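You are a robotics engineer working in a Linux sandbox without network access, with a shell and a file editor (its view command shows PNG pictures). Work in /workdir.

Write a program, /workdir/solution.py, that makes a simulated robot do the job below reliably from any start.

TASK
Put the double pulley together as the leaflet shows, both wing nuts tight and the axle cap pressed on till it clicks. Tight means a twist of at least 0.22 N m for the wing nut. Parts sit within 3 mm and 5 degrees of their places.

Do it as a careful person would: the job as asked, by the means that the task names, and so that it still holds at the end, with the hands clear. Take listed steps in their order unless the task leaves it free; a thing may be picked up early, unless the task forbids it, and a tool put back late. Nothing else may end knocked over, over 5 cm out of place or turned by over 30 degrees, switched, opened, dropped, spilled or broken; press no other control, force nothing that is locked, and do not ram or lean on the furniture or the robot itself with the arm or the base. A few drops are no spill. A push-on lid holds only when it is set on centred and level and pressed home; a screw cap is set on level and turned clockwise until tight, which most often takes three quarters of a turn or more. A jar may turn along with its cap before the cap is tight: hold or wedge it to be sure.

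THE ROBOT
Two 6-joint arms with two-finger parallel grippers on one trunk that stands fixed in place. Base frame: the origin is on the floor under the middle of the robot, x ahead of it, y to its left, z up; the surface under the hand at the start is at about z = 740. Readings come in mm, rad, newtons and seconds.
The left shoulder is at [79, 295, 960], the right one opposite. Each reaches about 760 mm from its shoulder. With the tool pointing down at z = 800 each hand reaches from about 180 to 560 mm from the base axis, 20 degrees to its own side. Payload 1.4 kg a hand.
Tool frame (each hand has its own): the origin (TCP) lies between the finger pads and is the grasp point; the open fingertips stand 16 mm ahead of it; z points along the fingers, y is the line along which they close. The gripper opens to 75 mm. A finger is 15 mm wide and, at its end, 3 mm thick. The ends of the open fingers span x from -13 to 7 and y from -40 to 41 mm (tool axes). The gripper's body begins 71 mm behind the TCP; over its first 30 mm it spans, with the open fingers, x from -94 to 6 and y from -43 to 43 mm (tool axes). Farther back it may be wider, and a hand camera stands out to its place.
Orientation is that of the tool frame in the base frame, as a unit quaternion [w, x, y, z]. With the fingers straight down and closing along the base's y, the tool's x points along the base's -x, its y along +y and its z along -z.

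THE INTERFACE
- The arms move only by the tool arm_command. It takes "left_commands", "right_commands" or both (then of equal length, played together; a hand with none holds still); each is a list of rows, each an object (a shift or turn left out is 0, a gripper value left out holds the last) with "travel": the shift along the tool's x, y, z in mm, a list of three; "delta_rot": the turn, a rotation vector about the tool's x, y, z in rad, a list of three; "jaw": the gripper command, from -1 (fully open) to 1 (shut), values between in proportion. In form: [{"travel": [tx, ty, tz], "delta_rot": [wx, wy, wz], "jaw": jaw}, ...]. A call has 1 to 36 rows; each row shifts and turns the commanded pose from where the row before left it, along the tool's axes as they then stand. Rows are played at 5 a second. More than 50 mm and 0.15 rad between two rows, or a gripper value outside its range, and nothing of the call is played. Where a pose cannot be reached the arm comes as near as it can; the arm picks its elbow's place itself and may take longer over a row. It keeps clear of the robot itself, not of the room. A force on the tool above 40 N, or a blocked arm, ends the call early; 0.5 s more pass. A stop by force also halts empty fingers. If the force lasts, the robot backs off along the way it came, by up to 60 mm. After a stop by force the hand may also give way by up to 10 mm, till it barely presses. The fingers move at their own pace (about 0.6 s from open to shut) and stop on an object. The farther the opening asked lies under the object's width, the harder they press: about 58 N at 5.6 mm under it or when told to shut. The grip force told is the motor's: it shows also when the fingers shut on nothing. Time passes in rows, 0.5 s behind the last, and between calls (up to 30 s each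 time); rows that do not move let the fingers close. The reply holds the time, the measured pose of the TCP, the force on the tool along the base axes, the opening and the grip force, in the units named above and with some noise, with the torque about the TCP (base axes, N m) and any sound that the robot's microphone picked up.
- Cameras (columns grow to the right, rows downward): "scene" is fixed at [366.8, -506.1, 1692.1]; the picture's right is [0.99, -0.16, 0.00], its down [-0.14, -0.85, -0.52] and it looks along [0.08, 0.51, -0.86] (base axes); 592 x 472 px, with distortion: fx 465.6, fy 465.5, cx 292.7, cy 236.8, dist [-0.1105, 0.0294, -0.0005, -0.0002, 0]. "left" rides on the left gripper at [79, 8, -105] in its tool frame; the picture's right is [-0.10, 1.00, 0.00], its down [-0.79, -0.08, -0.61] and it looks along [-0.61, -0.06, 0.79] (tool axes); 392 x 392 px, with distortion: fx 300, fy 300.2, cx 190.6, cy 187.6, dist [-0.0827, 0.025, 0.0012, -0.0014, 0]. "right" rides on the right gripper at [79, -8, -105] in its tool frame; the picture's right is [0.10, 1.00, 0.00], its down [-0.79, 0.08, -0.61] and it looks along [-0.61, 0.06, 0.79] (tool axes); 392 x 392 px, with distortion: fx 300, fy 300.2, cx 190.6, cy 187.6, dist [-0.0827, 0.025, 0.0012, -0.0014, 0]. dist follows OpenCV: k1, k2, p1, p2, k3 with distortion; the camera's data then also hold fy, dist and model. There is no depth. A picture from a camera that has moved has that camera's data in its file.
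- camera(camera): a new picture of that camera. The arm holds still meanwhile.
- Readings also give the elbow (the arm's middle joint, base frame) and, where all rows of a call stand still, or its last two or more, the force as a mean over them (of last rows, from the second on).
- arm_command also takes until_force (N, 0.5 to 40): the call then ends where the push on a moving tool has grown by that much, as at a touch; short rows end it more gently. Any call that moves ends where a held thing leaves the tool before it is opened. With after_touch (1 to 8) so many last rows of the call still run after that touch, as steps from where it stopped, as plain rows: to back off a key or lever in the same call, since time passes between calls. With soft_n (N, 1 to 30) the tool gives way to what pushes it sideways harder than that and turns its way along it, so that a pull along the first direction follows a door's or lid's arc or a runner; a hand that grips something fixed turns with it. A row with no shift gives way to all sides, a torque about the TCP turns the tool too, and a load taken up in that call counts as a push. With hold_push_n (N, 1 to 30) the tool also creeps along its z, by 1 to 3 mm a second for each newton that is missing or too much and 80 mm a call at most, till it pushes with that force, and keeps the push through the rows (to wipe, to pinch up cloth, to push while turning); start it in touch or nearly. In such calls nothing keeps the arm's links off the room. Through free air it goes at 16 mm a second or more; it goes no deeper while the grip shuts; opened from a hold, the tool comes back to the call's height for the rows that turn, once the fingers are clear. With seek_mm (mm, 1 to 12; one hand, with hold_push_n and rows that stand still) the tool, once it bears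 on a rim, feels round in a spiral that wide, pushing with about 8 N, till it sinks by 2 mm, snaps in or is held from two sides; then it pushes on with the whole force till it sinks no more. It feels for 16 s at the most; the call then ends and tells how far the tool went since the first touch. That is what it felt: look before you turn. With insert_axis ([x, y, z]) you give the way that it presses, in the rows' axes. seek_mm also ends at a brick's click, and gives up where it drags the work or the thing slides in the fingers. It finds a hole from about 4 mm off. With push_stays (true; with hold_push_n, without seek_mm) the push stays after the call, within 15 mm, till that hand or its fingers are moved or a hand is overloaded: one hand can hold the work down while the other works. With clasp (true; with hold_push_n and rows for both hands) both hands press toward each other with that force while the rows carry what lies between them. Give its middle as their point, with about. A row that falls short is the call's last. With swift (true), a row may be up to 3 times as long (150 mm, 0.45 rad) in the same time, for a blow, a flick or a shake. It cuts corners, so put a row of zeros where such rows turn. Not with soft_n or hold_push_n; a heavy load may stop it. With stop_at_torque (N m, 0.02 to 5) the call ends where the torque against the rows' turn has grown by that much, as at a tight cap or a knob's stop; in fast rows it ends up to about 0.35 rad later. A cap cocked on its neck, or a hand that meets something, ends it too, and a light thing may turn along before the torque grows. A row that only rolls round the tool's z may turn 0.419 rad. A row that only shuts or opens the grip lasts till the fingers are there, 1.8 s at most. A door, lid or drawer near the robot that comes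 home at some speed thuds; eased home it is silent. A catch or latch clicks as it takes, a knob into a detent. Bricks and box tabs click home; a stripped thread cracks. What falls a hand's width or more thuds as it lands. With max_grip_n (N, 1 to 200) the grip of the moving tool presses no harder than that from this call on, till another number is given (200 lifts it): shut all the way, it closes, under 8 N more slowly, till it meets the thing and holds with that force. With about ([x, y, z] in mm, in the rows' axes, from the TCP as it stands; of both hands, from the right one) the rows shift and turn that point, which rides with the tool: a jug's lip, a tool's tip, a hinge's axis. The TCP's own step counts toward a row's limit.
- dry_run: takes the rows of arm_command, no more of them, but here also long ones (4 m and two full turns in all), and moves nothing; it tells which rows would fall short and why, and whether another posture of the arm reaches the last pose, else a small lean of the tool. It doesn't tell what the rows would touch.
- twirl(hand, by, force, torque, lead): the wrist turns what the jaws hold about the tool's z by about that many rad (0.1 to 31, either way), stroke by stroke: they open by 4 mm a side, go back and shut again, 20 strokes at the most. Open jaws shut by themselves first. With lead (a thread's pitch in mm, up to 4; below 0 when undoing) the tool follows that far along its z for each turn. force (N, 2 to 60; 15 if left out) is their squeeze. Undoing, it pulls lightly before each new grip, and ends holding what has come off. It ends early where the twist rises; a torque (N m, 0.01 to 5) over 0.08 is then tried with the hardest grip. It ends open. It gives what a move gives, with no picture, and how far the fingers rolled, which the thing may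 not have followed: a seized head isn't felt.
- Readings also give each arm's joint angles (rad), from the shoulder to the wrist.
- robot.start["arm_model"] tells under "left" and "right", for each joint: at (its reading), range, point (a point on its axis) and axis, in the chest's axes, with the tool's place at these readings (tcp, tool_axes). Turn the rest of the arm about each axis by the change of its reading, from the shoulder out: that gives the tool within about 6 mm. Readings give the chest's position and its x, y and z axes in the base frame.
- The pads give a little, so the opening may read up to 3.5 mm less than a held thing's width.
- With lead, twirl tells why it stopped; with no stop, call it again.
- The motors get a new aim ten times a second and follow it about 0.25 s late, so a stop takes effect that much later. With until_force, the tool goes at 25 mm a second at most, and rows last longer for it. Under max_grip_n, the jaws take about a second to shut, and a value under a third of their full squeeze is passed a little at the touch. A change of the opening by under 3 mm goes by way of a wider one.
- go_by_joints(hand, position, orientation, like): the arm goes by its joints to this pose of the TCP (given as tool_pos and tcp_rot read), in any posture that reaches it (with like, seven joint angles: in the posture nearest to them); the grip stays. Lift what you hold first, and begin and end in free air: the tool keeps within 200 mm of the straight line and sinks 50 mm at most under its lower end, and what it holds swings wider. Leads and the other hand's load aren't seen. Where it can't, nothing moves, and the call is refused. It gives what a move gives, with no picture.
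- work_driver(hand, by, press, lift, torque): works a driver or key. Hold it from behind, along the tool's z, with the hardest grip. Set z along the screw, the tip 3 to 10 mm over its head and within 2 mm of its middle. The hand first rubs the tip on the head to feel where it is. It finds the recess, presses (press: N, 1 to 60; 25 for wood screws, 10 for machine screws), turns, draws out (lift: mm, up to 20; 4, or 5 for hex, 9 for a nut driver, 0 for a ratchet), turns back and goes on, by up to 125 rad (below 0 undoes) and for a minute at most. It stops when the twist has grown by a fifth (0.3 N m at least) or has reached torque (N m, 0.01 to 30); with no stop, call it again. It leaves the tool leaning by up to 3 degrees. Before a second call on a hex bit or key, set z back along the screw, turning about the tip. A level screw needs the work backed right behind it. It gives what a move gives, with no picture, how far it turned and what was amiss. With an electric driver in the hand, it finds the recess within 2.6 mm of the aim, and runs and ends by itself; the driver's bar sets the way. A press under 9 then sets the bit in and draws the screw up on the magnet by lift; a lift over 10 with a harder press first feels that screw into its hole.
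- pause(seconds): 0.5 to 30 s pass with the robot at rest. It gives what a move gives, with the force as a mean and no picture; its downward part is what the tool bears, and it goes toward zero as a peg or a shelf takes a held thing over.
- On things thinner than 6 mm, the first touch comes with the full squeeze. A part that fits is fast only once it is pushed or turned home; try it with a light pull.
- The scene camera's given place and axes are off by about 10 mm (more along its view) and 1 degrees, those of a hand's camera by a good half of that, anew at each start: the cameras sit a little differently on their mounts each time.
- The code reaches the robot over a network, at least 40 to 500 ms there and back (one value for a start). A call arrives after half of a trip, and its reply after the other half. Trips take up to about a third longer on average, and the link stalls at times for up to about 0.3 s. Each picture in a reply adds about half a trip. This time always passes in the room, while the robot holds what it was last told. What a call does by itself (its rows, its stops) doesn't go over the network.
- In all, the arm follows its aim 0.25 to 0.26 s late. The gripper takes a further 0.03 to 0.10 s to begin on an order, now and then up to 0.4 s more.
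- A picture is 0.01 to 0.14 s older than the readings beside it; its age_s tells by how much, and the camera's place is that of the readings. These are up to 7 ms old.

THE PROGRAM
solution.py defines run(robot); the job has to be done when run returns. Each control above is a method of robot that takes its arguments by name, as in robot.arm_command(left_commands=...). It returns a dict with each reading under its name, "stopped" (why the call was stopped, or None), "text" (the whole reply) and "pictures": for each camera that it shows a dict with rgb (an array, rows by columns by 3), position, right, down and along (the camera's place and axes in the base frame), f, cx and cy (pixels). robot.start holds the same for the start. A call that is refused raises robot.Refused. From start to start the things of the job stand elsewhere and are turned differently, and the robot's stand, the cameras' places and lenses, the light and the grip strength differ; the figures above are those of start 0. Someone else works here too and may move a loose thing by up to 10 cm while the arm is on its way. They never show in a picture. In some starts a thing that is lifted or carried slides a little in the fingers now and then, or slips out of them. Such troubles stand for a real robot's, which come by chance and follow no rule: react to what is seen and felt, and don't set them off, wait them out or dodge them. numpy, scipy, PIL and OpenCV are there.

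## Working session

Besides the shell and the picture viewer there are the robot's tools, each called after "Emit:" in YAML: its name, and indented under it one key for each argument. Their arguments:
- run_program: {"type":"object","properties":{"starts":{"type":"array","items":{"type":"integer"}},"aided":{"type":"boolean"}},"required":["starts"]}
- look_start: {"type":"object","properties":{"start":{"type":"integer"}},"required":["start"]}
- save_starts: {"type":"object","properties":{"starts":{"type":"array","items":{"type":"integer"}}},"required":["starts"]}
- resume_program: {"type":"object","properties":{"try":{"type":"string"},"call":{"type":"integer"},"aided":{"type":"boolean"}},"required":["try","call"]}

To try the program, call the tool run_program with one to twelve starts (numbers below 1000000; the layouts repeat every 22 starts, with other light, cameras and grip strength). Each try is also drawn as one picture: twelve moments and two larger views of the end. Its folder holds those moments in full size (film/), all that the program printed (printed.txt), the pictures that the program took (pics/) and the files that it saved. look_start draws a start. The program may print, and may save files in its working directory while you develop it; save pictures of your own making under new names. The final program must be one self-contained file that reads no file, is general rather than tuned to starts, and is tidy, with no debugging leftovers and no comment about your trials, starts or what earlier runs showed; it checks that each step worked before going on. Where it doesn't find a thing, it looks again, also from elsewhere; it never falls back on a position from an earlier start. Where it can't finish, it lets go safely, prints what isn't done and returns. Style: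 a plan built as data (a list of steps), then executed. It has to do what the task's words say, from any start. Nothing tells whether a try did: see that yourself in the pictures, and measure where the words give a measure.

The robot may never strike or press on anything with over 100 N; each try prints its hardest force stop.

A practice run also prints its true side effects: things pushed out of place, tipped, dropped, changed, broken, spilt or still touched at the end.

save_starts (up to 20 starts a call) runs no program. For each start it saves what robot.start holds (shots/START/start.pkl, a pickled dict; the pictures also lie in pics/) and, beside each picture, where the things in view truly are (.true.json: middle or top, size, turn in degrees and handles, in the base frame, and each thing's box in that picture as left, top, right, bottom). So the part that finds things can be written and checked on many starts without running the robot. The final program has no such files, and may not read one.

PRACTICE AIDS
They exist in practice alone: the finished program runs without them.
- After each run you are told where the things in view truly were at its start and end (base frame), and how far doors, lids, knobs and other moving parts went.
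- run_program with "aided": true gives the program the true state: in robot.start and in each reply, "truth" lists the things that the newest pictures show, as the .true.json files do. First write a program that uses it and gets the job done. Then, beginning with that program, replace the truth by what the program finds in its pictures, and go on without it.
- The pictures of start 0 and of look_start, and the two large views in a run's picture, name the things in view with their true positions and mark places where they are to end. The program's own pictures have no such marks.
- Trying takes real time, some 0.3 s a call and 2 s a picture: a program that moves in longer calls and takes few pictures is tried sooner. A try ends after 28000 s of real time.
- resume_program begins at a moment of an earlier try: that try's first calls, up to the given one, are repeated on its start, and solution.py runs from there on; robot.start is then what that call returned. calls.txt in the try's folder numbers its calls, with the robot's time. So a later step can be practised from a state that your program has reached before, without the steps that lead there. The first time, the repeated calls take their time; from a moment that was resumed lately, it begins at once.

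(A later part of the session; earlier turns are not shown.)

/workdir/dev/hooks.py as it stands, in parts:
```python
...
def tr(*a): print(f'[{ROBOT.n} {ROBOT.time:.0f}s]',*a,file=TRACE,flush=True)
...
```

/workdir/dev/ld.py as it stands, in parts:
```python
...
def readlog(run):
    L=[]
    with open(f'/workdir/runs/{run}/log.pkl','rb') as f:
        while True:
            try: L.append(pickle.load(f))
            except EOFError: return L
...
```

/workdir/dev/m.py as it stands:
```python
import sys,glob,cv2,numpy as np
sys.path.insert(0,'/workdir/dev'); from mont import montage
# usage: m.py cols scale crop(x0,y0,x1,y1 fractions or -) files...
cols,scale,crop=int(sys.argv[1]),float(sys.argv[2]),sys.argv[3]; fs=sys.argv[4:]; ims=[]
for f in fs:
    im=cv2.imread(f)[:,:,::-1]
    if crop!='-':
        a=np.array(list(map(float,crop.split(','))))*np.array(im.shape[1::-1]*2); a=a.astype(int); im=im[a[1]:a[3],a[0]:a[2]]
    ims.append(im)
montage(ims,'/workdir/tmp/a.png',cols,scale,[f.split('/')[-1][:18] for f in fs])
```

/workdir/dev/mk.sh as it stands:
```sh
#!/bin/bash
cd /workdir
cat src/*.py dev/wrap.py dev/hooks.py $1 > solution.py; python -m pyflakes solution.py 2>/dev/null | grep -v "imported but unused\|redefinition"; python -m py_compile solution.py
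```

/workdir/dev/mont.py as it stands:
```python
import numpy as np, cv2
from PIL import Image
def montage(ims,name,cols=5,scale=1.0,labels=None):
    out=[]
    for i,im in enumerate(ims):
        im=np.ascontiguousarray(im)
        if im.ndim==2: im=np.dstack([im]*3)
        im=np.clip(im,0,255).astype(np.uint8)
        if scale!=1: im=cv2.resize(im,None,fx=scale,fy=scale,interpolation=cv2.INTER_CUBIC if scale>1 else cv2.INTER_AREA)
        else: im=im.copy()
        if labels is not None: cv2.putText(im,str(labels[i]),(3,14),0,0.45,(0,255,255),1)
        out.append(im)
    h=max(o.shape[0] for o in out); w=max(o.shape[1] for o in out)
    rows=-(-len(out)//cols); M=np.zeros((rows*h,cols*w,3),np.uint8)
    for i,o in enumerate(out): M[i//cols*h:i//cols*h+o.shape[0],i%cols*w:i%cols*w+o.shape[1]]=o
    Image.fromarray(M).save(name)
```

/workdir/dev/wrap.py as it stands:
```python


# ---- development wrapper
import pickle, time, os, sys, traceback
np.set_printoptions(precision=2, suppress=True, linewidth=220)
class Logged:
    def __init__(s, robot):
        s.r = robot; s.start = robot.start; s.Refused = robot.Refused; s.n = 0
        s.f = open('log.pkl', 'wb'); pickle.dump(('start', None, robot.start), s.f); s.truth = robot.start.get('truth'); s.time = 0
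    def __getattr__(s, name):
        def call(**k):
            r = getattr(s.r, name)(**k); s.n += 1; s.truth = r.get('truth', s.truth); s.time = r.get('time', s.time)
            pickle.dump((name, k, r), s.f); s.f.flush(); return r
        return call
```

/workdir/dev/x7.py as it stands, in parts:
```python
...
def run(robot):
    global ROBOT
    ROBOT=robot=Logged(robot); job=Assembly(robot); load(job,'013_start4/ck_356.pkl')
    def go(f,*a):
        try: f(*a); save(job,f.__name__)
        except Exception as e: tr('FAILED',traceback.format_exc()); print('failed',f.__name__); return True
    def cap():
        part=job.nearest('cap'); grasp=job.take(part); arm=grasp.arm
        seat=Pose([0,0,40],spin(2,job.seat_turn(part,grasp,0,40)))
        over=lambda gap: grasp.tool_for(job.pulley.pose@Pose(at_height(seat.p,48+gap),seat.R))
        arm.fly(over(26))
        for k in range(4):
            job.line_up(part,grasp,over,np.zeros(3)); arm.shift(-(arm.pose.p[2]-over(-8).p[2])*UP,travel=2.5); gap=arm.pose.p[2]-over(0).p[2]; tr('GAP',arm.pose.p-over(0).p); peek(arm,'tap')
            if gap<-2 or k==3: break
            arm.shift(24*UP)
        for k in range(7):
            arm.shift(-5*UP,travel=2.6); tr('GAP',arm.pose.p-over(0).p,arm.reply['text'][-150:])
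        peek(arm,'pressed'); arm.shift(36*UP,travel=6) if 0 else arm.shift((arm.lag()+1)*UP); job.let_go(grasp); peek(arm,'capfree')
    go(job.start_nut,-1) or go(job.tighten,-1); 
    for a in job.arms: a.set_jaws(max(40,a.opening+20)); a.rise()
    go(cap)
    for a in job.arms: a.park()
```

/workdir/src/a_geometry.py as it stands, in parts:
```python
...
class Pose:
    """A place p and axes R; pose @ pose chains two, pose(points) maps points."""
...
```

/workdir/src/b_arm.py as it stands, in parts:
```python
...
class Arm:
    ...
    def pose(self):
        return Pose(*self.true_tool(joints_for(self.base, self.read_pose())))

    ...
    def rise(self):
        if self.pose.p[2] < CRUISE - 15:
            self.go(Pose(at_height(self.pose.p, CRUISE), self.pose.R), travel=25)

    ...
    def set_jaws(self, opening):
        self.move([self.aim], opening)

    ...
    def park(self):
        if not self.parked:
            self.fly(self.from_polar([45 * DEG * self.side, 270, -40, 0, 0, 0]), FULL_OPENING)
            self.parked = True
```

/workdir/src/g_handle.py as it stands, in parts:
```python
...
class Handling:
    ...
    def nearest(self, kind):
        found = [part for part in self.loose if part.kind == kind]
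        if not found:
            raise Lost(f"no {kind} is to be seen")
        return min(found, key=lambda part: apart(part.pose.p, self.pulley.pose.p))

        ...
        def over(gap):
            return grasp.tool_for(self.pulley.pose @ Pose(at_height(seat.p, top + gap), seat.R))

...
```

```bash
cd /workdir; sed -n 47,180p runs/013_start4/trace.txt | cut -c1-170
```

```text
[90 150s] CHECKPOINT survey
[90 150s] frame [424.6  101.87 740.  ] 36
 eye plate [470.9 311.6 758. ] -77
 cheek plate [572.39 340.9  758.  ] -77
 spacer [ 554.16 -157.34  744.  ] 0
 spacer [ 297.87 -282.92  740.  ] 0
 spacer [483.85  -6.88 740.  ] 0
 wing nut [518.04 -95.62 740.  ] 60
 wheel [ 407.67 -417.25  740.  ] 0
 wheel [ 591.18 -265.48  744.  ] 0
 wing nut [628.11  -8.72 740.  ] 96
 spacer [559.95 -12.26 740.  ] 0
 cap [ 166.75 -617.75  740.  ] 0

[90 150s] pick_up frame left held [ 0.  0. 40.] lean 0 cost 0.41
[91 186s]       r fly 20 [ 250.47 -490.11  922.27] h-45.1 lag [-0.43  0.81  2.27] F [-0.2  0.1  0.6] Mz 0.06 w 75.0  
[92 192s]       l fly 25 [424.25 101.58 815.39] h-28.4 lag [-0.35 -0.26  3.39] F [-0.2  0.   0.7] Mz 0.01 w 26.2  
[93 192s]    fit frame [423.85 100.12 740.  ] 36.2 d [-0.75 -1.75  0.  ] -0.2 s=0.56
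[94 194s]       l steer 3 [422.27 102.36 794.56] h-28.5 lag [-1.91  1.96  1.82] F [-1.6  1.4  0.2] Mz -0.02 w 26.2  
[95 195s]       l steer 2 [424.26  99.16 786.93] h-29.0 lag [-1.48  0.99  1.74] F [ 0.4 -0.1 -0.3] Mz -0.01 w 26.2  
[96 196s]       l steer 2 [423.01 100.21 779.29] h-28.9 lag [-2.34  1.09  1.05] F [-2.5  1.5  0.6] Mz -0.03 w 26.2  
[97 198s]       l pick_up 4 [424.4   99.73 778.69] h-29.0 lag [-0.94  0.59  0.45] F [-1.2  1.   0.1] Mz 0.01 w 7.4  
[97 198s] put_down frame left held [ 0.53  0.   38.69] lean 0 cost 0.41
[98 200s]       l rise 5 [422.   100.5  839.33] h-29.0 lag [ -2.47   0.71 -10.61] F [ 0.2 -0.3 -2.1] Mz 0.06 w 7.4  
[99 205s]       l fly 21 [288.93   3.07 801.67] h24.7 lag [-1.71  2.81 -2.02] F [ 0.4  0.6 -0.9] Mz -0.01 w 7.4  
[100 207s]       l steer 3 [290.25   0.92 785.44] h25.1 lag [-2.1   3.48 -2.27] F [-0.3  0.1 -1.6] Mz -0.04 w 7.4  
[101 208s]       l touch_down 3 [291.16  -0.13 782.32] h25.1 lag [-1.2   2.38 -1.37] F [ 1.2 -0.9 -2.3] Mz -0.04 w 7.4  
[102 210s]       l touch_down 3 [291.06   0.21 779.92] h25.1 lag [-1.3   2.68  0.23] F [0.2 1.5 0.1] Mz -0.02 w 7.4  
[103 211s]       l touch_down 3 [291.35   0.31 779.73] h25.1 lag [-1.    2.78  4.03] F [0.5 1.  2.1] Mz -0.02 w 7.4  
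[104 212s]       l put_down 2 [291.15   0.21 779.93] h25.1 lag [-1.2   2.68  0.23] F [-0.2  0.1 -0.6] Mz 0.01 w 7.4  
[105 214s]       l let_go 4 [291.14  -0.98 780.13] h25.1 lag [-1.2   1.48  0.43] F [0.2 0.4 0. ] Mz 0.02 w 20.4  
[106 216s]       l let_go 4 [291.59  -1.38 808.69] h25.1 lag [-0.7   1.48 -3.07] F [ 1.7 -1.7 -1.2] Mz 0.02 w 20.4  
[107 216s]    fit frame [290.34  -0.29 740.  ] 90.5 d [-0.5 -0.4  0. ] 0.2 s=0.58
[107 216s] CHECKPOINT frame
[107 216s] slip_on spacer -1 4
[107 216s] pick_up spacer right held [ 0.  0. 16.] lean 0 cost 0.65
[108 219s]       l rise 4 [289.67  -0.78 845.48] h25.0 lag [-1.72  0.77 -4.5 ] F [ 0.9 -0.1 -1.2] Mz -0.02 w 20.4  
[109 226s]       l fly 32 [248.49 489.66 921.78] h44.9 lag [-2.42 -1.26  1.8 ] F [0.6 0.4 0.6] Mz -0.02 w 75.0  
[110 234s]       r fly 34 [482.11  -9.23 783.35] h-45.2 lag [-1.78 -2.38 -4.84] F [ 2.5  1.8 -1.5] Mz 0.02 w 33.5  
[111 234s]    fit spacer [485.9   -5.73 740.  ] 0.0 d [2.05 1.15 0.  ] 0.0 s=0.54
[112 236s]       r steer 3 [488.53  -4.08 781.57] h-45.5 lag [ 0.79 -0.66  5.43] F [ 0.2 -0.3 -0.5] Mz 0.0 w 33.5  
[113 238s]       r steer 4 [484.65  -5.88 759.29] h-45.4 lag [-0.48 -0.78  2.66] F [-0.6 -0.6  0.3] Mz 0.01 w 33.5  
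[114 239s]       r touch_down 3 [485.95  -5.49 758.16] h-45.4 lag [ 0.82 -0.38  5.56] F [2.4 1.2 1.3] Mz 0.01 w 33.4  
[115 240s]       r touch_down 3 [485.85  -5.49 757.36] h-45.4 lag [ 0.72 -0.38  8.76] F [ 0.9 -0.7  2.7] Mz -0.02 w 33.4  
[116 242s]       r pick_up 4 [486.23  -5.01 757.29] h-45.4 lag [1.12 0.12 8.76] F [ 0.8 -0.7  3.2] Mz 0.01 w 13.8  
[116 242s] find_post spacer right held [-0.26  0.   15.93] lean 0 cost 0.65 52.0
[117 245s]       r rise 7 [482.97  -9.91 842.01] h-45.5 lag [-0.83 -3.25 -8.23] F [-2.8 -0.6  0.1] Mz -0.02 w 13.8  
[118 248s]       r fly 11 [289.77 -50.74 837.56] h4.5 lag [-0.7  -0.42  3.62] F [-0.4  0.   0.4] Mz -0.02 w 13.8  
[118 248s] line_up spacer right held [-0.26  0.   15.93] lean 0 cost 0.65 [0. 0. 0.]
[119 249s]       r steer 3 [291.4  -49.73 820.19] h5.1 lag [0.21 0.22 3.9 ] F [ 0.1 -0.4  0.2] Mz 0.0 w 13.8  
[120 249s]    fit spacer [290.65 -49.96 803.79] 50.4 d [-1.5  0.   0. ] 0.0 s=0.54
[120 249s]    fit frame [289.58  -0.23 741.4 ] 90.4 d [-0.76  0.07  1.4 ] -0.1 s=0.55
[121 251s]       r steer 2 [289.85 -51.05 813.78] h5.7 lag [-0.99 -0.61  2.2 ] F [ 0.   0.3 -0.5] Mz -0.02 w 13.8  
[122 253s]       r steer 2 [291.39 -51.21 812.26] h5.2 lag [-0.73 -1.58  2.63] F [ 0.7 -1.  -1. ] Mz 0.02 w 13.8  
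[123 253s]    fit spacer [290.38 -50.72 796.07] 50.5 d [0.05 0.1  0.  ] 0.0 s=0.52
[123 253s]    fit frame [290.77  -1.32 740.9 ] 90.1 d [ 1.2  -1.09 -0.5 ] -0.4 s=0.56
[124 256s]       r find_post 6 [291.39 -50.35 800.99] h5.2 lag [-0.78 -0.6   2.71] F [-0.3  0.8 -1. ] Mz -0.01 w 13.8  
[124 256s] slide_down spacer <<run_path>.Arm object at 0x7fd6022a6d50>
[125 257s]       r steer 4 [291.87 -50.81 792.78] h5.0 lag [-0.93  0.06  3.48] F [1.5 0.2 0.6] Mz 0.03 w 13.8  
[126 259s]       r steer 4 [290.18 -50.79 782.41] h4.7 lag [-2.78  0.83  2.15] F [-1.1 -0.2  0.1] Mz 0.05 w 13.8  
[127 261s]       r steer 4 [293.   -51.67 774.53] h4.4 lag [-1.73  0.58  3.28] F [1.  0.4 0.6] Mz -0.03 w 13.8  
[128 262s]       r steer 4 [292.58 -52.19 765.28] h4.4 lag [-1.08 -0.16  3.07] F [0.2 0.3 0.4] Mz -0.02 w 13.8  
[129 264s]       r steer 3 [292.32 -51.81 761.74] h4.6 lag [-0.74 -0.55  3.96] F [-0.8 -0.1  2.3] Mz -0.02 w 13.8  
[130 266s]       r let_go 4 [292.13 -51.92 761.86] h4.7 lag [-0.94 -0.65  4.06] F [-0.5  0.1  3.1] Mz 0.02 w 27.8  
[131 267s]       r let_go 4 [291.44 -52.62 787.52] h4.7 lag [-1.64 -1.65 -2.34] F [-0.3  0.5  0.3] Mz 0.03 w 27.8  
[131 267s] check_seated <<run_path>.Arm object at 0x7fd6022a6d50> spacer
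[132 267s]    fit frame [291.21   4.48 738.2 ] 91.6 d [ 0.43  5.8  -2.7 ] 1.6 s=0.44
[132 267s]    fit ? [290.26   3.78 738.2 ] 91.6 d [-0.95 -0.7   0.  ] 0.0 s=0.58
[132 267s] CHECKPOINT spacer
[132 267s] slip_on spacer 1 4
[132 267s] pick_up spacer right held [ 3.61  0.   17.35] lean 25 cost 2.45
[133 270s]       r rise 5 [289.54 -54.12 847.21] h4.8 lag [-2.08 -1.49 -2.89] F [ 0.  -0.3 -0.3] Mz 0.03 w 27.8  
[134 274s]       r fly 16 [555.63 -12.23 796.  ] h29.6 lag [-0.83  2.06  6.77] F [ 0.  -0.3  1.1] Mz 0.03 w 33.8  
[135 274s]    fit spacer [560.9  -14.51 740.  ] 0.0 d [ 0.95 -2.25  0.  ] 0.0 s=0.59
[136 277s]       r steer 4 [558.63 -16.03 774.08] h30.3 lag [0.46 2.52 7.69] F [-0.3  0.  -0.4] Mz 0.02 w 33.8  
[137 278s]       r steer 3 [556.1  -18.39 760.23] h30.3 lag [-0.8   0.67  4.54] F [-0.1 -0.6  0.7] Mz 0.01 w 33.8  
[138 280s]       r touch_down 3 [556.3  -18.3  758.04] h30.2 lag [-0.6   0.77  6.34] F [-0.6 -0.6  1.4] Mz 0.0 w 33.8  
[139 281s]       r touch_down 3 [556.3  -18.41 757.54] h30.2 lag [-0.6   0.67  9.84] F [-2.9 -0.3  2.4] Mz -0.02 w 33.8  
[140 283s]       r pick_up 4 [556.42 -15.44 757.61] h30.2 lag [-0.5   3.67 10.04] F [-1.4 -0.2  2.5] Mz -0.02 w 14.6  
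[140 283s] put_down spacer right held [ 3.37  0.   17.53] lean 25 cost 2.45
[141 285s]       r rise 7 [554.41 -16.44 845.59] h30.2 lag [-2.   -0.98 -4.53] F [ 0.1  0.4 -0.6] Mz 0.04 w 14.6  
[142 289s]       r fly 15 [ 346.71 -181.63  785.94] h22.5 lag [0.67 0.03 3.62] F [-0.3 -0.2  0.3] Mz -0.01 w 14.6  
[143 291s]       r steer 4 [ 345.8  -182.22  763.4 ] h22.5 lag [ 0.48 -0.5   2.68] F [-0.2  0.1  0.6] Mz 0.05 w 14.6  
[144 292s]       r touch_down 3 [ 345.46 -182.07  758.92] h22.6 lag [ 0.18 -0.3   2.18] F [ 0.7 -0.2  0.2] Mz -0.02 w 14.6  
[145 294s]       r touch_down 3 [ 345.06 -181.53  756.91] h22.6 lag [-0.22  0.3   4.18] F [-1.7 -1.5  5.4] Mz 0.0 w 14.6  
[146 295s]       r touch_down 3 [ 345.14 -182.01  756.52] h22.6 lag [-0.12 -0.2   7.78] F [-4.3 -2.  10.1] Mz 0.04 w 14.6  
[147 296s]       r put_down 2 [ 345.24 -182.    757.12] h22.5 lag [-0.02 -0.2   4.38] F [-2.6  0.3  5.4] Mz -0.02 w 14.6  
[148 298s]       r let_go 4 [ 346.25 -181.61  757.46] h22.5 lag [0.98 0.2  4.78] F [ 1.2 -0.4  1. ] Mz 0.0 w 28.6  
[149 300s]       r let_go 4 [ 342.89 -183.13  783.46] h22.5 lag [-2.62 -1.6  -1.42] F [ 0.2  1.4 -0.7] Mz -0.03 w 28.6  
[149 300s] pick_up spacer right held [ 0.  0. 16.] lean 0 cost 0.31
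[150 302s]       r rise 5 [ 341.59 -184.26  849.09] h22.5 lag [-1.3  -1.13 -0.93] F [ 0.9  0.  -1.5] Mz 0.0 w 28.6  
[151 305s]       r fly 9 [ 349.9  -180.08  791.93] h22.3 lag [0.87 0.2  3.96] F [ 0.8 -0.2  0.4] Mz 0.03 w 33.6  
[152 305s]    fit spacer [ 351.15 -178.96  740.  ] -7.7 d [2.1  1.35 0.  ] 0.0 s=0.52
[153 307s]       r steer 4 [ 350.7  -179.42  771.25] h22.5 lag [ 0.47 -0.28  3.17] F [ 0.2 -0.1  0. ] Mz -0.01 w 33.6  
[154 309s]       r steer 2 [ 351.87 -178.75  762.1 ] h22.5 lag [ 1.18 -0.03  3.29] F [ 0.2 -0.7 -0.3] Mz -0.01 w 33.6  
[155 310s]       r touch_down 3 [ 351.66 -178.59  758.  ] h22.5 lag [0.98 0.17 3.19] F [ 0.2 -0.1  0.8] Mz 0.0 w 33.6  
[156 312s]       r touch_down 3 [ 351.15 -178.89  756.32] h22.5 lag [ 0.48 -0.13  5.49] F [ 0.  -1.1  3.9] Mz 0.01 w 33.6  
[157 313s]       r touch_down 3 [ 351.25 -178.99  756.02] h22.5 lag [ 0.58 -0.23  9.19] F [-0.8 -0.9  6.2] Mz 0.02 w 33.6  
[158 315s]       r pick_up 4 [ 351.53 -177.68  756.08] h22.4 lag [0.88 1.07 9.29] F [-0.5 -0.4  5. ] Mz -0.01 w 14.6  
[158 315s] find_post spacer right held [ 0.89  0.   16.05] lean 0 cost 0.31 52.0
[159 317s]       r rise 7 [ 350.31 -177.72  847.26] h22.5 lag [-1.26 -0.02 -2.82] F [-0.1  1.2 -0.3] Mz 0.01 w 14.6  
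[160 322s]       r fly 17 [291.98  55.59 834.94] h1.9 lag [1.34 1.12 2.67] F [-0.2 -0.7 -0.7] Mz 0.04 w 14.6  
[160 322s] line_up spacer right held [ 0.89  0.   16.05] lean 0 cost 0.31 [0. 0. 0.]
[161 323s]       r steer 3 [289.82  53.49 817.88] h1.4 lag [0.54 0.2  2.32] F [-0.3 -0.8  0.9] Mz 0.04 w 14.6  
[162 323s]    fit spacer [289.05  53.62 802.1 ] -28.6 d [-0.15  0.35  0.  ] 0.0 s=0.55
[162 323s]    fit frame [289.78   5.11 741.8 ] 89.9 d [-1.43  0.63  3.6 ] -1.7 s=0.56
[163 325s]       r steer 2 [291.14  53.03 813.92] h0.2 lag [ 0.94 -1.57  0.39] F [-0.3 -0.7  1.6] Mz 0.0 w 14.6  
[164 326s]       r steer 2 [290.    54.78 813.18] h0.2 lag [ 0.1  -1.5   1.17] F [ 0.3 -0.1 -0.1] Mz 0.04 w 14.6  
[165 326s]    fit spacer [288.5   55.17 796.91] -30.0 d [-0.7  0.2  0. ] 0.0 s=0.51
[165 326s]    fit frame [289.78   4.96 741.8 ] 89.9 d [ 0.   -0.15  0.  ] -0.1 s=0.59
[166 328s]       r steer 2 [290.94  55.6  811.21] h-0.2 lag [-0.48 -0.25 -0.7 ] F [ 1.2  1.  -0.2] Mz -0.03 w 14.6  
[167 328s]    fit spacer [290.87  55.2  794.97] -30.3 d [ 0.9  -0.45  0.  ] 0.0 s=0.49
[167 328s]    fit frame [290.57   4.57 742.  ] 89.8 d [ 0.8  -0.39  0.2 ] -0.1 s=0.59
[168 330s]       r steer 2 [291.91  53.77 810.51] h-0.3 lag [ 0.15 -1.07 -1.46] F [ 0.3 -0.2 -0.1] Mz -0.01 w 14.6  
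[169 330s]    fit spacer [289.17  54.18 794.43] -30.4 d [-1.15  0.05  0.  ] 0.0 s=0.46
[169 330s]    fit frame [290.73   3.88 741.5 ] 89.8 d [ 0.16 -0.69 -0.5 ] 0.0 s=0.60
[170 332s]       r steer 2 [291.96  53.35 810.72] h-0.3 lag [-0.94 -1.32 -1.28] F [-0.2 -0.3  0.2] Mz 0.02 w 14.6  
[171 334s]       r find_post 5 [292.77  53.99 806.27] h-0.3 lag [-0.14 -0.62  3.48] F [ 0.3  1.  -0.2] Mz -0.04 w 14.6  
[171 334s] slide_down spacer <<run_path>.Arm object at 0x7fd6022a6d50>
[172 336s]       r steer 4 [292.32  53.38 795.  ] h0.0 lag [-0.64 -0.9   1.19] F [-0.6  0.5 -0.2] Mz 0.01 w 14.6  
[173 338s]       r steer 4 [292.84  54.02 788.3 ] h0.0 lag [-0.61 -0.6   3.45] F [ 0.   0.4 -0.1] Mz 0.0 w 14.6  
[174 339s]       r steer 4 [292.86  54.27 778.89] h-0.2 lag [-0.56  0.03  3.1 ] F [-0.5  1.3  0.4] Mz -0.01 w 14.6  
[175 341s]       r steer 4 [292.48  53.28 768.13] h-0.3 lag [-0.89 -0.36  1.34] F [-0.1 -0.1  0.2] Mz 0.01 w 14.6  
[176 342s]       r steer 3 [292.7   53.42 762.53] h-0.3 lag [-0.98 -0.64  2.28] F [ 0.3 -0.4  1.8] Mz -0.02 w 14.6  
[177 344s]       r let_go 4 [292.41  53.12 762.65] h-0.3 lag [-1.28 -0.94  2.38] F [-0.4 -0.7  0.7] Mz -0.02 w 27.6  
[178 346s]       r let_go 4 [293.32  53.71 788.77] h-0.2 lag [-0.28 -0.64 -3.52] F [ 0.4  0.1 -0.6] Mz 0.01 w 27.6  
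[178 346s] check_seated <<run_path>.Arm object at 0x7fd6022a6d50> spacer
[179 346s]    fit frame [291.22   4.86 742.2 ] 90.1 d [0.49 0.99 0.7 ] 0.3 s=0.56
[179 346s]    fit ? [291.02   4.21 742.2 ] 90.1 d [-0.2  -0.65  0.  ] 0.0 s=0.57
[179 346s] CHECKPOINT spacer
[179 346s] slip_on wheel 0 4
[179 346s] pick_up wheel right held [ 0.  0. 16.] lean 0 cost 0.71
[180 349s]       r rise 5 [292.23  53.92 845.55] h-0.2 lag [-1.02  0.15 -4.47] F [0.7 0.9 0.1] Mz -0.02 w 27.6  
[181 355s]       r fly 24 [ 589.57 -264.52  785.22] h-95.9 lag [-1.62  1.02 -6.88] F [ 2.7 -0.8 -0.3] Mz 0.01 w 69.7  
```

```bash
cd /workdir; python - <<'E'
s=open('dev/x7.py').read()
s=s.replace("""    go(job.start_nut,-1) or go(job.tighten,-1); 
    for a in job.arms: a.set_jaws(max(40,a.opening+20)); a.rise()
""","""    job.nearest('cap').pose=Pose([402,-154,744])
""").replace("    for a in job.arms: a.park()\n","")
s=s.replace("""tr('GAP',arm.pose.p-over(0).p,arm.reply['text'][-150:])""","""tr('GAP',arm.pose.p-over(0).p,list(arm.reply)[-6:] if k==0 else '',[l for l in arm.reply['text'].split('\\n') if not l.startswith(('left_','right_','chest','time'))])""")
open('dev/x8.py','w').write(s)
E
dev/mk.sh dev/x8.py; tail -22 dev/x8.py
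```

```text
    peek(arm,'more')
    arm.shift(np.zeros(3),turn=rotation_vector(arm.read_pose().R@arm.aim.R.T)); st()
def run(robot):
    global ROBOT
    ROBOT=robot=Logged(robot); job=Assembly(robot); load(job,'013_start4/ck_356.pkl')
    def go(f,*a):
        try: f(*a); save(job,f.__name__)
        except Exception as e: tr('FAILED',traceback.format_exc()); print('failed',f.__name__); return True
    def cap():
        part=job.nearest('cap'); grasp=job.take(part); arm=grasp.arm
        seat=Pose([0,0,40],spin(2,job.seat_turn(part,grasp,0,40)))
        over=lambda gap: grasp.tool_for(job.pulley.pose@Pose(at_height(seat.p,48+gap),seat.R))
        arm.fly(over(26))
        for k in range(4):
            job.line_up(part,grasp,over,np.zeros(3)); arm.shift(-(arm.pose.p[2]-over(-8).p[2])*UP,travel=2.5); gap=arm.pose.p[2]-over(0).p[2]; tr('GAP',arm.pose.p-over(0).p); peek(arm,'tap')
            if gap<-2 or k==3: break
            arm.shift(24*UP)
        for k in range(7):
            arm.shift(-5*UP,travel=2.6); tr('GAP',arm.pose.p-over(0).p,list(arm.reply)[-6:] if k==0 else '',[l for l in arm.reply['text'].split('\n') if not l.startswith(('left_','right_','chest','time'))])
        peek(arm,'pressed'); arm.shift(36*UP,travel=6) if 0 else arm.shift((arm.lag()+1)*UP); job.let_go(grasp); peek(arm,'capfree')
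    job.nearest('cap').pose=Pose([402,-154,744])
    go(cap)
```

Emit:
resume_program:
  try: "013_start4"
  call: 356
  aided: true

```text
start 4: the program ran to its end; ended at 730 s after 33 calls; force stops 0; side effects: none; picture: runs/016_start4/film.png
truly, at the start (base frame, mm): pulley frame middle [425.0, 100.0, 766.0], turned 36.0 degrees; pulley wheel middle [409.0, -417.0, 746.0], turned -164.0 degrees; cheek plate middle [573.0, 341.0, 760.0], turned -77.0 degrees; eye plate middle [471.0, 319.0, 760.0], turned -77.0 degrees; brass spacer middle [299.0, -282.0, 747.0], turned 57.0 degrees; brass spacer middle [561.0, -13.0, 747.0], turned -53.0 degrees; pulley wheel middle [592.0, -265.0, 750.0], turned 165.0 degrees; brass spacer middle [485.0, -7.0, 747.0], turned 20.0 degrees; brass spacer middle [555.0, -156.0, 751.0], turned -10.0 degrees; wing nut middle [519.0, -95.0, 750.0], turned 58.0 degrees; wing nut middle [629.0, -9.0, 750.0], turned -64.0 degrees; axle cap middle [400.0, -155.0, 751.0], turned -104.0 degrees; wheel tray middle [518.0, -247.0, 747.0], turned -90.0 degrees; plate tray middle [525.0, 326.0, 749.0], turned -77.0 degrees
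truly, at the end (base frame, mm): pulley frame middle [289.0, 11.0, 766.0], turned 89.0 degrees; pulley wheel middle [289.0, 11.0, 768.0], turned -145.0 degrees; cheek plate middle [289.0, 11.0, 778.0], turned 88.0 degrees; eye plate middle [289.0, 19.0, 760.0], turned -92.0 degrees; wing nut middle [519.0, -95.0, 750.0], turned 58.0 degrees; wing nut middle [629.0, -9.0, 750.0], turned -64.0 degrees; axle cap middle [289.0, 11.0, 788.0], turned -107.0 degrees; wheel tray middle [519.0, -249.0, 747.0], turned -89.0 degrees; plate tray middle [525.0, 326.0, 749.0], turned -77.0 degrees
```

```bash
cd /workdir; cat runs/016*/trace.txt | cut -c1-260; ls runs/016*/ov; python dev/m.py 3 0.7 0.15,0.15,0.85,0.85 runs/016*/ov/*{cap,tap,pressed,capfree}.jpg
```

```text
[0 0s] pick_up cap right held [ 0.  0. 16.] lean 0 cost 1.65
[1 686s]       r fly 22 [ 403.62 -154.78  793.32] h2.7 lag [ 1.68 -0.82  1.4 ] F [1.2 1.5 0.3] Mz -0.01 w 28.1  
[2 686s]    fit cap [ 400.6 -154.3  744. ] 0.0 d [-1.4 -0.3  0. ] 0.0 s=0.69
[3 688s]       r steer 3 [ 399.53 -153.23  776.77] h3.3 lag [0.29 0.64 2.11] F [ 0.2 -0.6  0.5] Mz 0.02 w 28.1  
[4 689s]       r steer 3 [ 400.63 -153.    765.99] h3.1 lag [0.29 2.01 2.09] F [ 0.1  0.2 -0.1] Mz 0.01 w 28.1  
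[5 690s]       r touch_down 3 [ 400.81 -153.51  761.09] h3.1 lag [0.49 1.51 1.19] F [-0.1  0.5  0.6] Mz -0.03 w 28.1  
[6 692s]       r touch_down 3 [ 400.71 -153.31  760.1 ] h3.1 lag [0.39 1.71 4.19] F [-0.7 -0.8  2.6] Mz -0.02 w 28.1  
[7 694s]       r touch_down 3 [ 400.71 -153.03  759.78] h3.1 lag [0.39 2.01 7.89] F [-0.9 -0.4  5.5] Mz -0.02 w 28.1  
[8 695s]       r pick_up 2 [ 401.   -152.5   759.88] h3.1 lag [0.69 2.51 7.99] F [-0.8 -0.7  3.5] Mz 0.0 w 16.6  
[9 697s]       r rise 7 [ 399.23 -151.77  844.53] h3.2 lag [-1.84  0.78 -5.58] F [ 0.3 -0.1 -1.2] Mz 0.04 w 16.6  
[10 701s]       r fly 13 [289.09  14.31 830.33] h1.6 lag [ 0.41  2.72 -0.49] F [1.2 1.1 0.7] Mz 0.05 w 16.6  
[10 701s] line_up cap right held [ 0.46  0.   16.1 ] lean 0 cost 1.65 [0. 0. 0.]
[11 702s]       r steer 3 [285.4   11.55 817.11] h1.9 lag [-2.93  2.7  -0.31] F [ 0.3 -0.5 -0.5] Mz 0.02 w 16.6  
[12 702s]    fit cap [286.25  10.93 801.01] -1.5 d [-0.15  0.2   0.  ] 0.0 s=0.71
[12 702s]    fit frame [288.46   9.89 741.  ] 88.5 d [ 0.3  -1.76  0.2 ] -0.2 s=0.55
[13 705s]       r steer 2 [290.72  10.74 812.44] h1.6 lag [-0.81  3.51  1.09] F [-0.5 -0.3  0.9] Mz 0.01 w 16.6  
[14 706s]       r steer 2 [288.76   8.97 807.28] h1.6 lag [-1.16  2.84  0.78] F [-0.9 -1.  -0.5] Mz 0.01 w 16.6  
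[15 706s]    fit cap [288.17   9.01 791.35] -1.6 d [ 0.   -0.05  0.  ] 0.0 s=0.73
[15 706s]    fit frame [288.96  10.14 741.  ] 88.3 d [0.5  0.25 0.  ] -0.2 s=0.56
[16 708s]       r steer 2 [288.59   8.43 806.46] h1.6 lag [-2.17  1.27 -0.08] F [-1.1 -0.4  0.8] Mz 0.0 w 16.6  
[17 708s]    fit cap [288.09   8.7  790.43] -1.6 d [0.1  0.15 0.  ] 0.0 s=0.71
[17 708s]    fit frame [289.06   9.91 740.8 ] 88.4 d [ 0.11 -0.24 -0.2 ] 0.1 s=0.56
[18 710s]       r steer 2 [289.81   9.51 805.26] h1.3 lag [-1.95  1.21 -1.26] F [-0.7 -1.3  0.2] Mz 0.0 w 16.6  
[19 710s]    fit cap [288.6    9.96 789.39] -1.9 d [-0.15 -0.15  0.  ] 0.0 s=0.71
[19 710s]    fit frame [288.71  10.21 740.8 ] 88.3 d [-0.35  0.3   0.  ] -0.0 s=0.56
[20 713s]       r cap 5 [289.68   9.85 799.73] h1.3 lag [-2.09  1.6   1.63] F [-0.7  1.   0.6] Mz -0.01 w 16.6  
[20 713s] GAP [ 0.27 -0.18 -5.17]
[21 713s] TRUTH [('pulley', [289.0, 11.0, 766.0], 89.0, [740.0, 792.0]), ('axle c', [290.0, 11.0, 789.0], -107.0, [782.0, 797.0])]
[22 715s]       r cap 3 [289.69   9.9  799.31] h1.3 lag [-2.09  1.67  6.24] F [-0.7 -0.8  2.9] Mz 0.0 w 16.6  
[22 715s] GAP [ 0.28 -0.13 -5.58] ['right_elbow', "right joints allow a turn about the tool's z of", 'chest position', 'chest axes', 'truth', 'pictures'] ["right joints allow a turn about the tool's z of: [1.047, -2.967]"]
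[23 716s]       r cap 3 [289.78   9.71 798.93] h1.3 lag [-1.99  1.47 10.84] F [-0.9 -1.7  5.8] Mz -0.03 w 16.6  
[23 716s] GAP [ 0.37 -0.31 -5.97]  ["right joints allow a turn about the tool's z of: [1.047, -2.967]"]
[24 718s]       r cap 3 [289.59   9.9  798.73] h1.3 lag [-2.19  1.67 15.64] F [ 0.3 -1.3  7.6] Mz -0.01 w 16.6  
[24 718s] GAP [ 0.18 -0.12 -6.17]  ["right joints allow a turn about the tool's z of: [1.047, -2.967]"]
[25 720s]       r cap 3 [289.29   9.89 798.21] h1.3 lag [-2.49  1.67 20.14] F [-0.7 -0.3  9.6] Mz 0.0 w 16.6  
[25 720s] GAP [-0.12 -0.13 -6.69]  ["right joints allow a turn about the tool's z of: [1.047, -2.967]"]
[26 721s]       r cap 3 [289.09   9.89 797.12] h1.3 lag [-2.69  1.67 24.04] F [-0.2 -1.  11.7] Mz 0.01 w 16.6  ['heard: snap']
[26 721s] GAP [-0.32 -0.14 -7.77]  ["right joints allow a turn about the tool's z of: [1.047, -2.967]", 'heard: snap']
[27 722s]       r cap 3 [289.29   9.71 796.64] h1.3 lag [-2.49  1.47 28.54] F [-0.9 -1.9 13.2] Mz -0.03 w 16.6  
[27 722s] GAP [-0.13 -0.32 -8.25]  ["right joints allow a turn about the tool's z of: [1.047, -2.967]"]
[28 724s]       r cap 3 [288.98   9.91 796.33] h1.3 lag [-2.79  1.67 33.24] F [ 0.2 -1.5 17.3] Mz 0.0 w 16.6  
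[28 724s] GAP [-0.44 -0.12 -8.57]  ["right joints allow a turn about the tool's z of: [1.047, -2.967]"]
[29 724s] TRUTH [('pulley', [289.0, 11.0, 766.0], 89.0, [740.0, 792.0]), ('axle c', [289.0, 11.0, 788.0], -107.0, [780.0, 796.0])]
[30 726s]       r cap 5 [288.96   9.99 798.74] h1.4 lag [-2.81  1.72  1.4 ] F [-0.9 -0.6  1.2] Mz 0.01 w 16.6  
[31 728s]       r let_go 2 [289.27  10.2  798.39] h1.4 lag [-2.51  1.92  1.  ] F [-0.7  0.2  0. ] Mz 0.01 w 29.5  
[32 730s]       r let_go 4 [289.41  10.48 823.95] h1.5 lag [-2.31  1.92 -5.5 ] F [ 1.1 -0.8 -0.5] Mz 0.02 w 29.5  
[33 730s] TRUTH [('pulley', [289.0, 11.0, 766.0], 89.0, [740.0, 792.0]), ('axle c', [289.0, 11.0, 788.0], -107.0, [781.0, 796.0])]
[33 730s] CHECKPOINT cap
0002_cap.jpg
0012_cap.jpg
0012_frame.jpg
0015_cap.jpg
0015_frame.jpg
0017_cap.jpg
0017_frame.jpg
0019_cap.jpg
0019_frame.jpg
0021_tap.jpg
0029_pressed.jpg
0033_capfree.jpg
```

View /workdir/tmp/a.png

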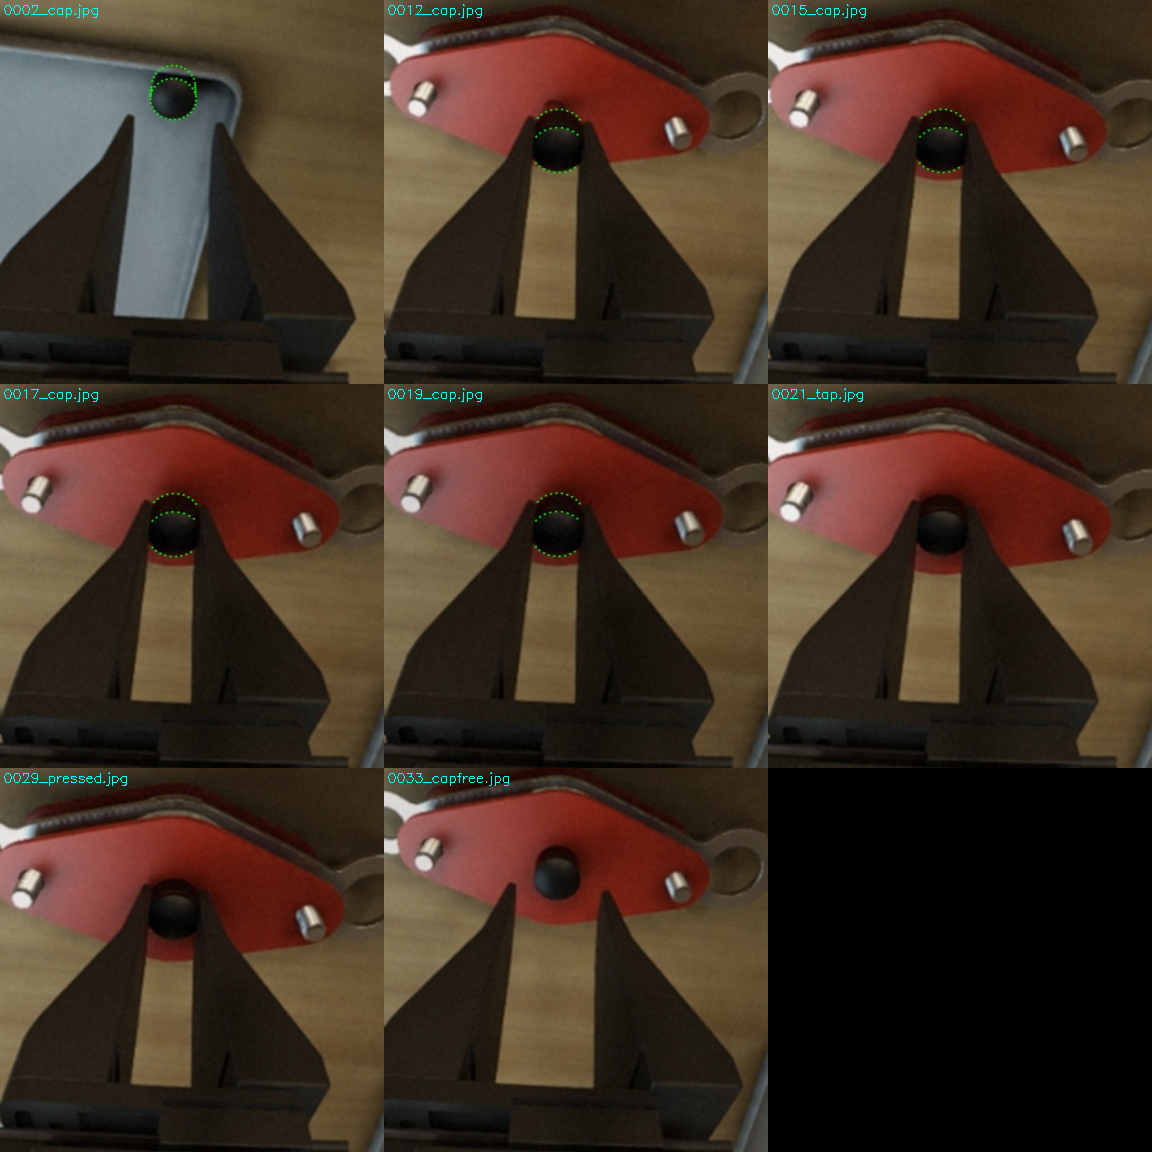

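```bash
cd /workdir; python - <<'E'
exec(open('dev/ld.py').read())
L=readlog('016_start4'); r=L[26][2]; print([k for k in r if not k.startswith(('left','right'))]); print({k:r[k] for k in r if 'hear' in k or 'sound' in k})
for run in sorted(os.listdir('runs')):
    try: L=readlog(run)
    except Exception as e: continue
    for i,(n,k,x) in enumerate(L):
        if x.get('stopped') or 'heard' in x.get('text',''): print(run,i,x.get('time'),(x.get('stopped') or '')[:150],[l for l in x['text'].split('\n') if 'heard' in l])
E
cat runs/008_start10/printed.txt | cut -c1-200 | head -70
```

```text
['stopped', 'text', 'time', 'chest position', 'chest axes', 'heard', 'truth', 'pictures']
{'heard': 'snap'}
fit frame [1.7  3.05 0.  ] 1.548776539963023 0.4602212370681143
[10] t=23 at grasp r p [528.06 -80.55 772.54] aim-read [ 1.01  0.09 -6.02] F [0.2 0.4 0.5] M [-0.02, 0.02, 0.0] w 28.0 0.1  
   err [-86.64 -34.6   -7.46]
[11] t=25 closed r p [527.91 -81.06 771.36] aim-read [ 1.11  0.59 -4.82] F [0.4 0.4 0.4] M [0.0, -0.01, 0.04] w 0.0 38.6  
[12] t=27 lifted r p [503.55 -92.58 866.72] aim-read [1.71 0.95 3.31] F [2.  0.7 0.1] M [0.02, 0.02, -0.01] w 0.0 38.0  
   held [-49.35   0.    32.6 ] -> [-47.03   3.67  30.58] turn [-0.07  0.05  3.63] 0.15
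   truth lifted frame [613. -49. 740.] 54.0 tilt 0
[17] t=35 frame down r p [241.42   1.06 766.22] aim-read [ 1.92  0.36 -3.46] F [-0.5 -1.1  0.4] M [0.0, 0.03, 0.05] w 0.0 38.6  
err [-1.24  0.81 -4.09]
   frame [285.64   4.47 741.5 ] 87.94 d [-3.05  3.77  1.5 ] 0.10
   truth set frame [613. -49. 740.] 54.0 tilt 0
fit spacer [-0.9 -1.   0. ] 0.0 0.607292388850795
[30] t=58 at grasp r p [ 402.85 -312.87  762.65] aim-read [ 1.79 -1.9  -2.52] F [ 0.8  0.  -0.3] M [0.02, -0.02, 0.03] w 36.0 0.0  
   err [-2.25  0.13 -0.35]
[31] t=60 closed r p [ 403.05 -313.16  762.66] aim-read [ 1.59 -1.6  -2.52] F [-0.2  0.6  0.1] M [0.01, 0.01, -0.03] w 14.0 49.9  
[32] t=62 lifted r p [ 403.53 -311.89  865.82] aim-read [-0.47 -1.29  4.2 ] F [ 2.4 -0.6 -1. ] M [-0.01, 0.03, 0.05] w 14.0 50.3  
Traceback (most recent call last):
  File "solution.py", line 782, in run
    held=x.pick(R,'spacer',p,R.bearing_of(p.p)+(80*DEG if apart(p.p,R.base)>470 else 0)); x.put(R,'spacer',held,post,4,0)
                                                                                          ~~~~~^^^^^^^^^^^^^^^^^^^^^^^^^^
  File "solution.py", line 754, in put
    held,goal,top=s.align(a,kind,held,post,heading)
                  ~~~~~~~^^^^^^^^^^^^^^^^^^^^^^^^^^
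  File "solution.py", line 746, in align
    g=goal(top+35); a.go(Pose(at_height(g.p,870),g.R),g)
                    ~~~~^^^^^^^^^^^^^^^^^^^^^^^^^^^^^^^^
  File "solution.py", line 302, in go
    raise Trouble(f"the {self.name} arm was stopped: {self.reply['stopped']}")
<run_path>.Trouble: the right arm was stopped: stopped in row 16 (right hand): the held thing left the tool; the commanded pose is now the measured oneTraceback (most recent call last):
  File "<stdin>", line 6, in <module>
ValueError: too many values to unpack (expected 3)
```

```bash
cd /workdir; python - <<'E'
exec(open('dev/ld.py').read())
for run in sorted(os.listdir('runs')):
    try: L=readlog(run)
    except Exception as e: continue
    for i,e in enumerate(L):
        x=e[-1]
        if isinstance(x,dict) and (x.get('stopped') or 'heard' in x.get('text','')): print(run,i,x.get('time'),(x.get('stopped') or '')[:150],[l for l in x['text'].split('\n') if 'heard' in l], x['left_tool_pos'],x['right_tool_pos'],x['left_width'],x['right_width'])
E
head -12 runs/008_start10/printed.txt | cut -c1-200; tail -8 runs/008_start10/calls.txt | cut -c1-200; ls runs/008_start10/film
```

```text
008_start10 33 65.8 stopped in row 16 (right hand): the held thing left the tool; the commanded pose is now the measured one ['heard: thud'] [251.7, 500.6, 939.1] [309.4, -65.7, 866.3] 74.9 0.0
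009_start4 37 82.8 stopped in row 4 (left hand): the force on the tool changed by as much as was asked; the commanded pose now lies on the row's line, as far along as th [] [288.7, -1.4, 779.8] [247.5, -500.3, 935.0] 7.1 20.2
009_start4 65 127.2 stopped in row 5 (right hand): the force on the tool changed by as much as was asked; the commanded pose now lies on the row's line, as far along as t [] [254.1, 489.2, 933.1] [283.7, -39.0, 811.6] 30.1 14.6
009_start4 67 147.1 stopped in row 6 (right hand): the force on the tool changed by as much as was asked; the commanded pose now lies on the row's line, as far along as t [] [254.0, 489.3, 932.8] [283.4, -38.4, 812.4] 30.1 14.6
009_start4 93 185.3 stopped in row 6 (right hand): the force on the tool changed by as much as was asked; the commanded pose now lies on the row's line, as far along as t [] [253.7, 489.2, 932.6] [277.7, 61.5, 815.5] 30.1 13.8
009_start4 148 275.1 stopped in row 6 (left hand): the force on the tool changed by as much as was asked; the commanded pose now lies on the row's line, as far along as th [] [285.8, -3.1, 805.0] [246.0, -497.1, 926.4] 58.0 61.7
009_start4 150 294.9 stopped in row 7 (left hand): the force on the tool changed by as much as was asked; the commanded pose now lies on the row's line, as far along as th [] [286.3, -2.6, 804.3] [246.0, -497.1, 926.5] 58.0 61.7
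010_start4 66 130.5 stopped in row 2 (right hand): it sank and bears again, or is held from two sides; the commanded pose is now the measured one [] [255.8, 491.7, 936.8] [291.4, -36.9, 795.7] 30.2 14.5
010_start4 101 202.5 stopped in row 2 (right hand): it sank and bears again, or is held from two sides; the commanded pose is now the measured one [] [255.6, 491.5, 936.7] [283.7, -36.8, 762.9] 30.2 14.5
010_start4 135 269.9 stopped in row 2 (right hand): it sank and bears again, or is held from two sides; the commanded pose is now the measured one [] [255.6, 491.4, 936.7] [270.0, -41.6, 763.1] 30.2 14.4
015_start4 58 850.8 stopped in row 24 (right hand): the torque grew by the amount asked; the commanded pose is now the measured one [] [295.3, 95.7, 761.5] [271.8, -25.2, 799.8] 41.0 14.0
016_start4 26 721.0  ['heard: snap'] [249.6, 490.0, 919.0] [285.5, 23.3, 798.8] 74.9 16.6
fit frame [1.7  3.05 0.  ] 1.548776539963023 0.4602212370681143
[10] t=23 at grasp r p [528.06 -80.55 772.54] aim-read [ 1.01  0.09 -6.02] F [0.2 0.4 0.5] M [-0.02, 0.02, 0.0] w 28.0 0.1  
   err [-86.64 -34.6   -7.46]
[11] t=25 closed r p [527.91 -81.06 771.36] aim-read [ 1.11  0.59 -4.82] F [0.4 0.4 0.4] M [0.0, -0.01, 0.04] w 0.0 38.6  
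[12] t=27 lifted r p [503.55 -92.58 866.72] aim-read [1.71 0.95 3.31] F [2.  0.7 0.1] M [0.02, 0.02, -0.01] w 0.0 38.0  
   held [-49.35   0.    32.6 ] -> [-47.03   3.67  30.58] turn [-0.07  0.05  3.63] 0.15
   truth lifted frame [613. -49. 740.] 54.0 tilt 0
[17] t=35 frame down r p [241.42   1.06 766.22] aim-read [ 1.92  0.36 -3.46] F [-0.5 -1.1  0.4] M [0.0, 0.03, 0.05] w 0.0 38.6  
err [-1.24  0.81 -4.09]
   frame [285.64   4.47 741.5 ] 87.94 d [-3.05  3.77  1.5 ] 0.10
   truth set frame [613. -49. 740.] 54.0 tilt 0
fit spacer [-0.9 -1.   0. ] 0.0 0.607292388850795
26 53.7 s arm_command
27 54.0 s camera
28 55.5 s arm_command
29 56.6 s arm_command
30 57.7 s arm_command
31 59.5 s arm_command
32 61.8 s arm_command
33 65.8 s arm_command
00_0s.png
01_5s.png
02_10s.png
03_16s.png
04_22s.png
05_27s.png
06_38s.png
07_48s.png
08_54s.png
09_60s.png
10_66s.png
11_66s.png
```

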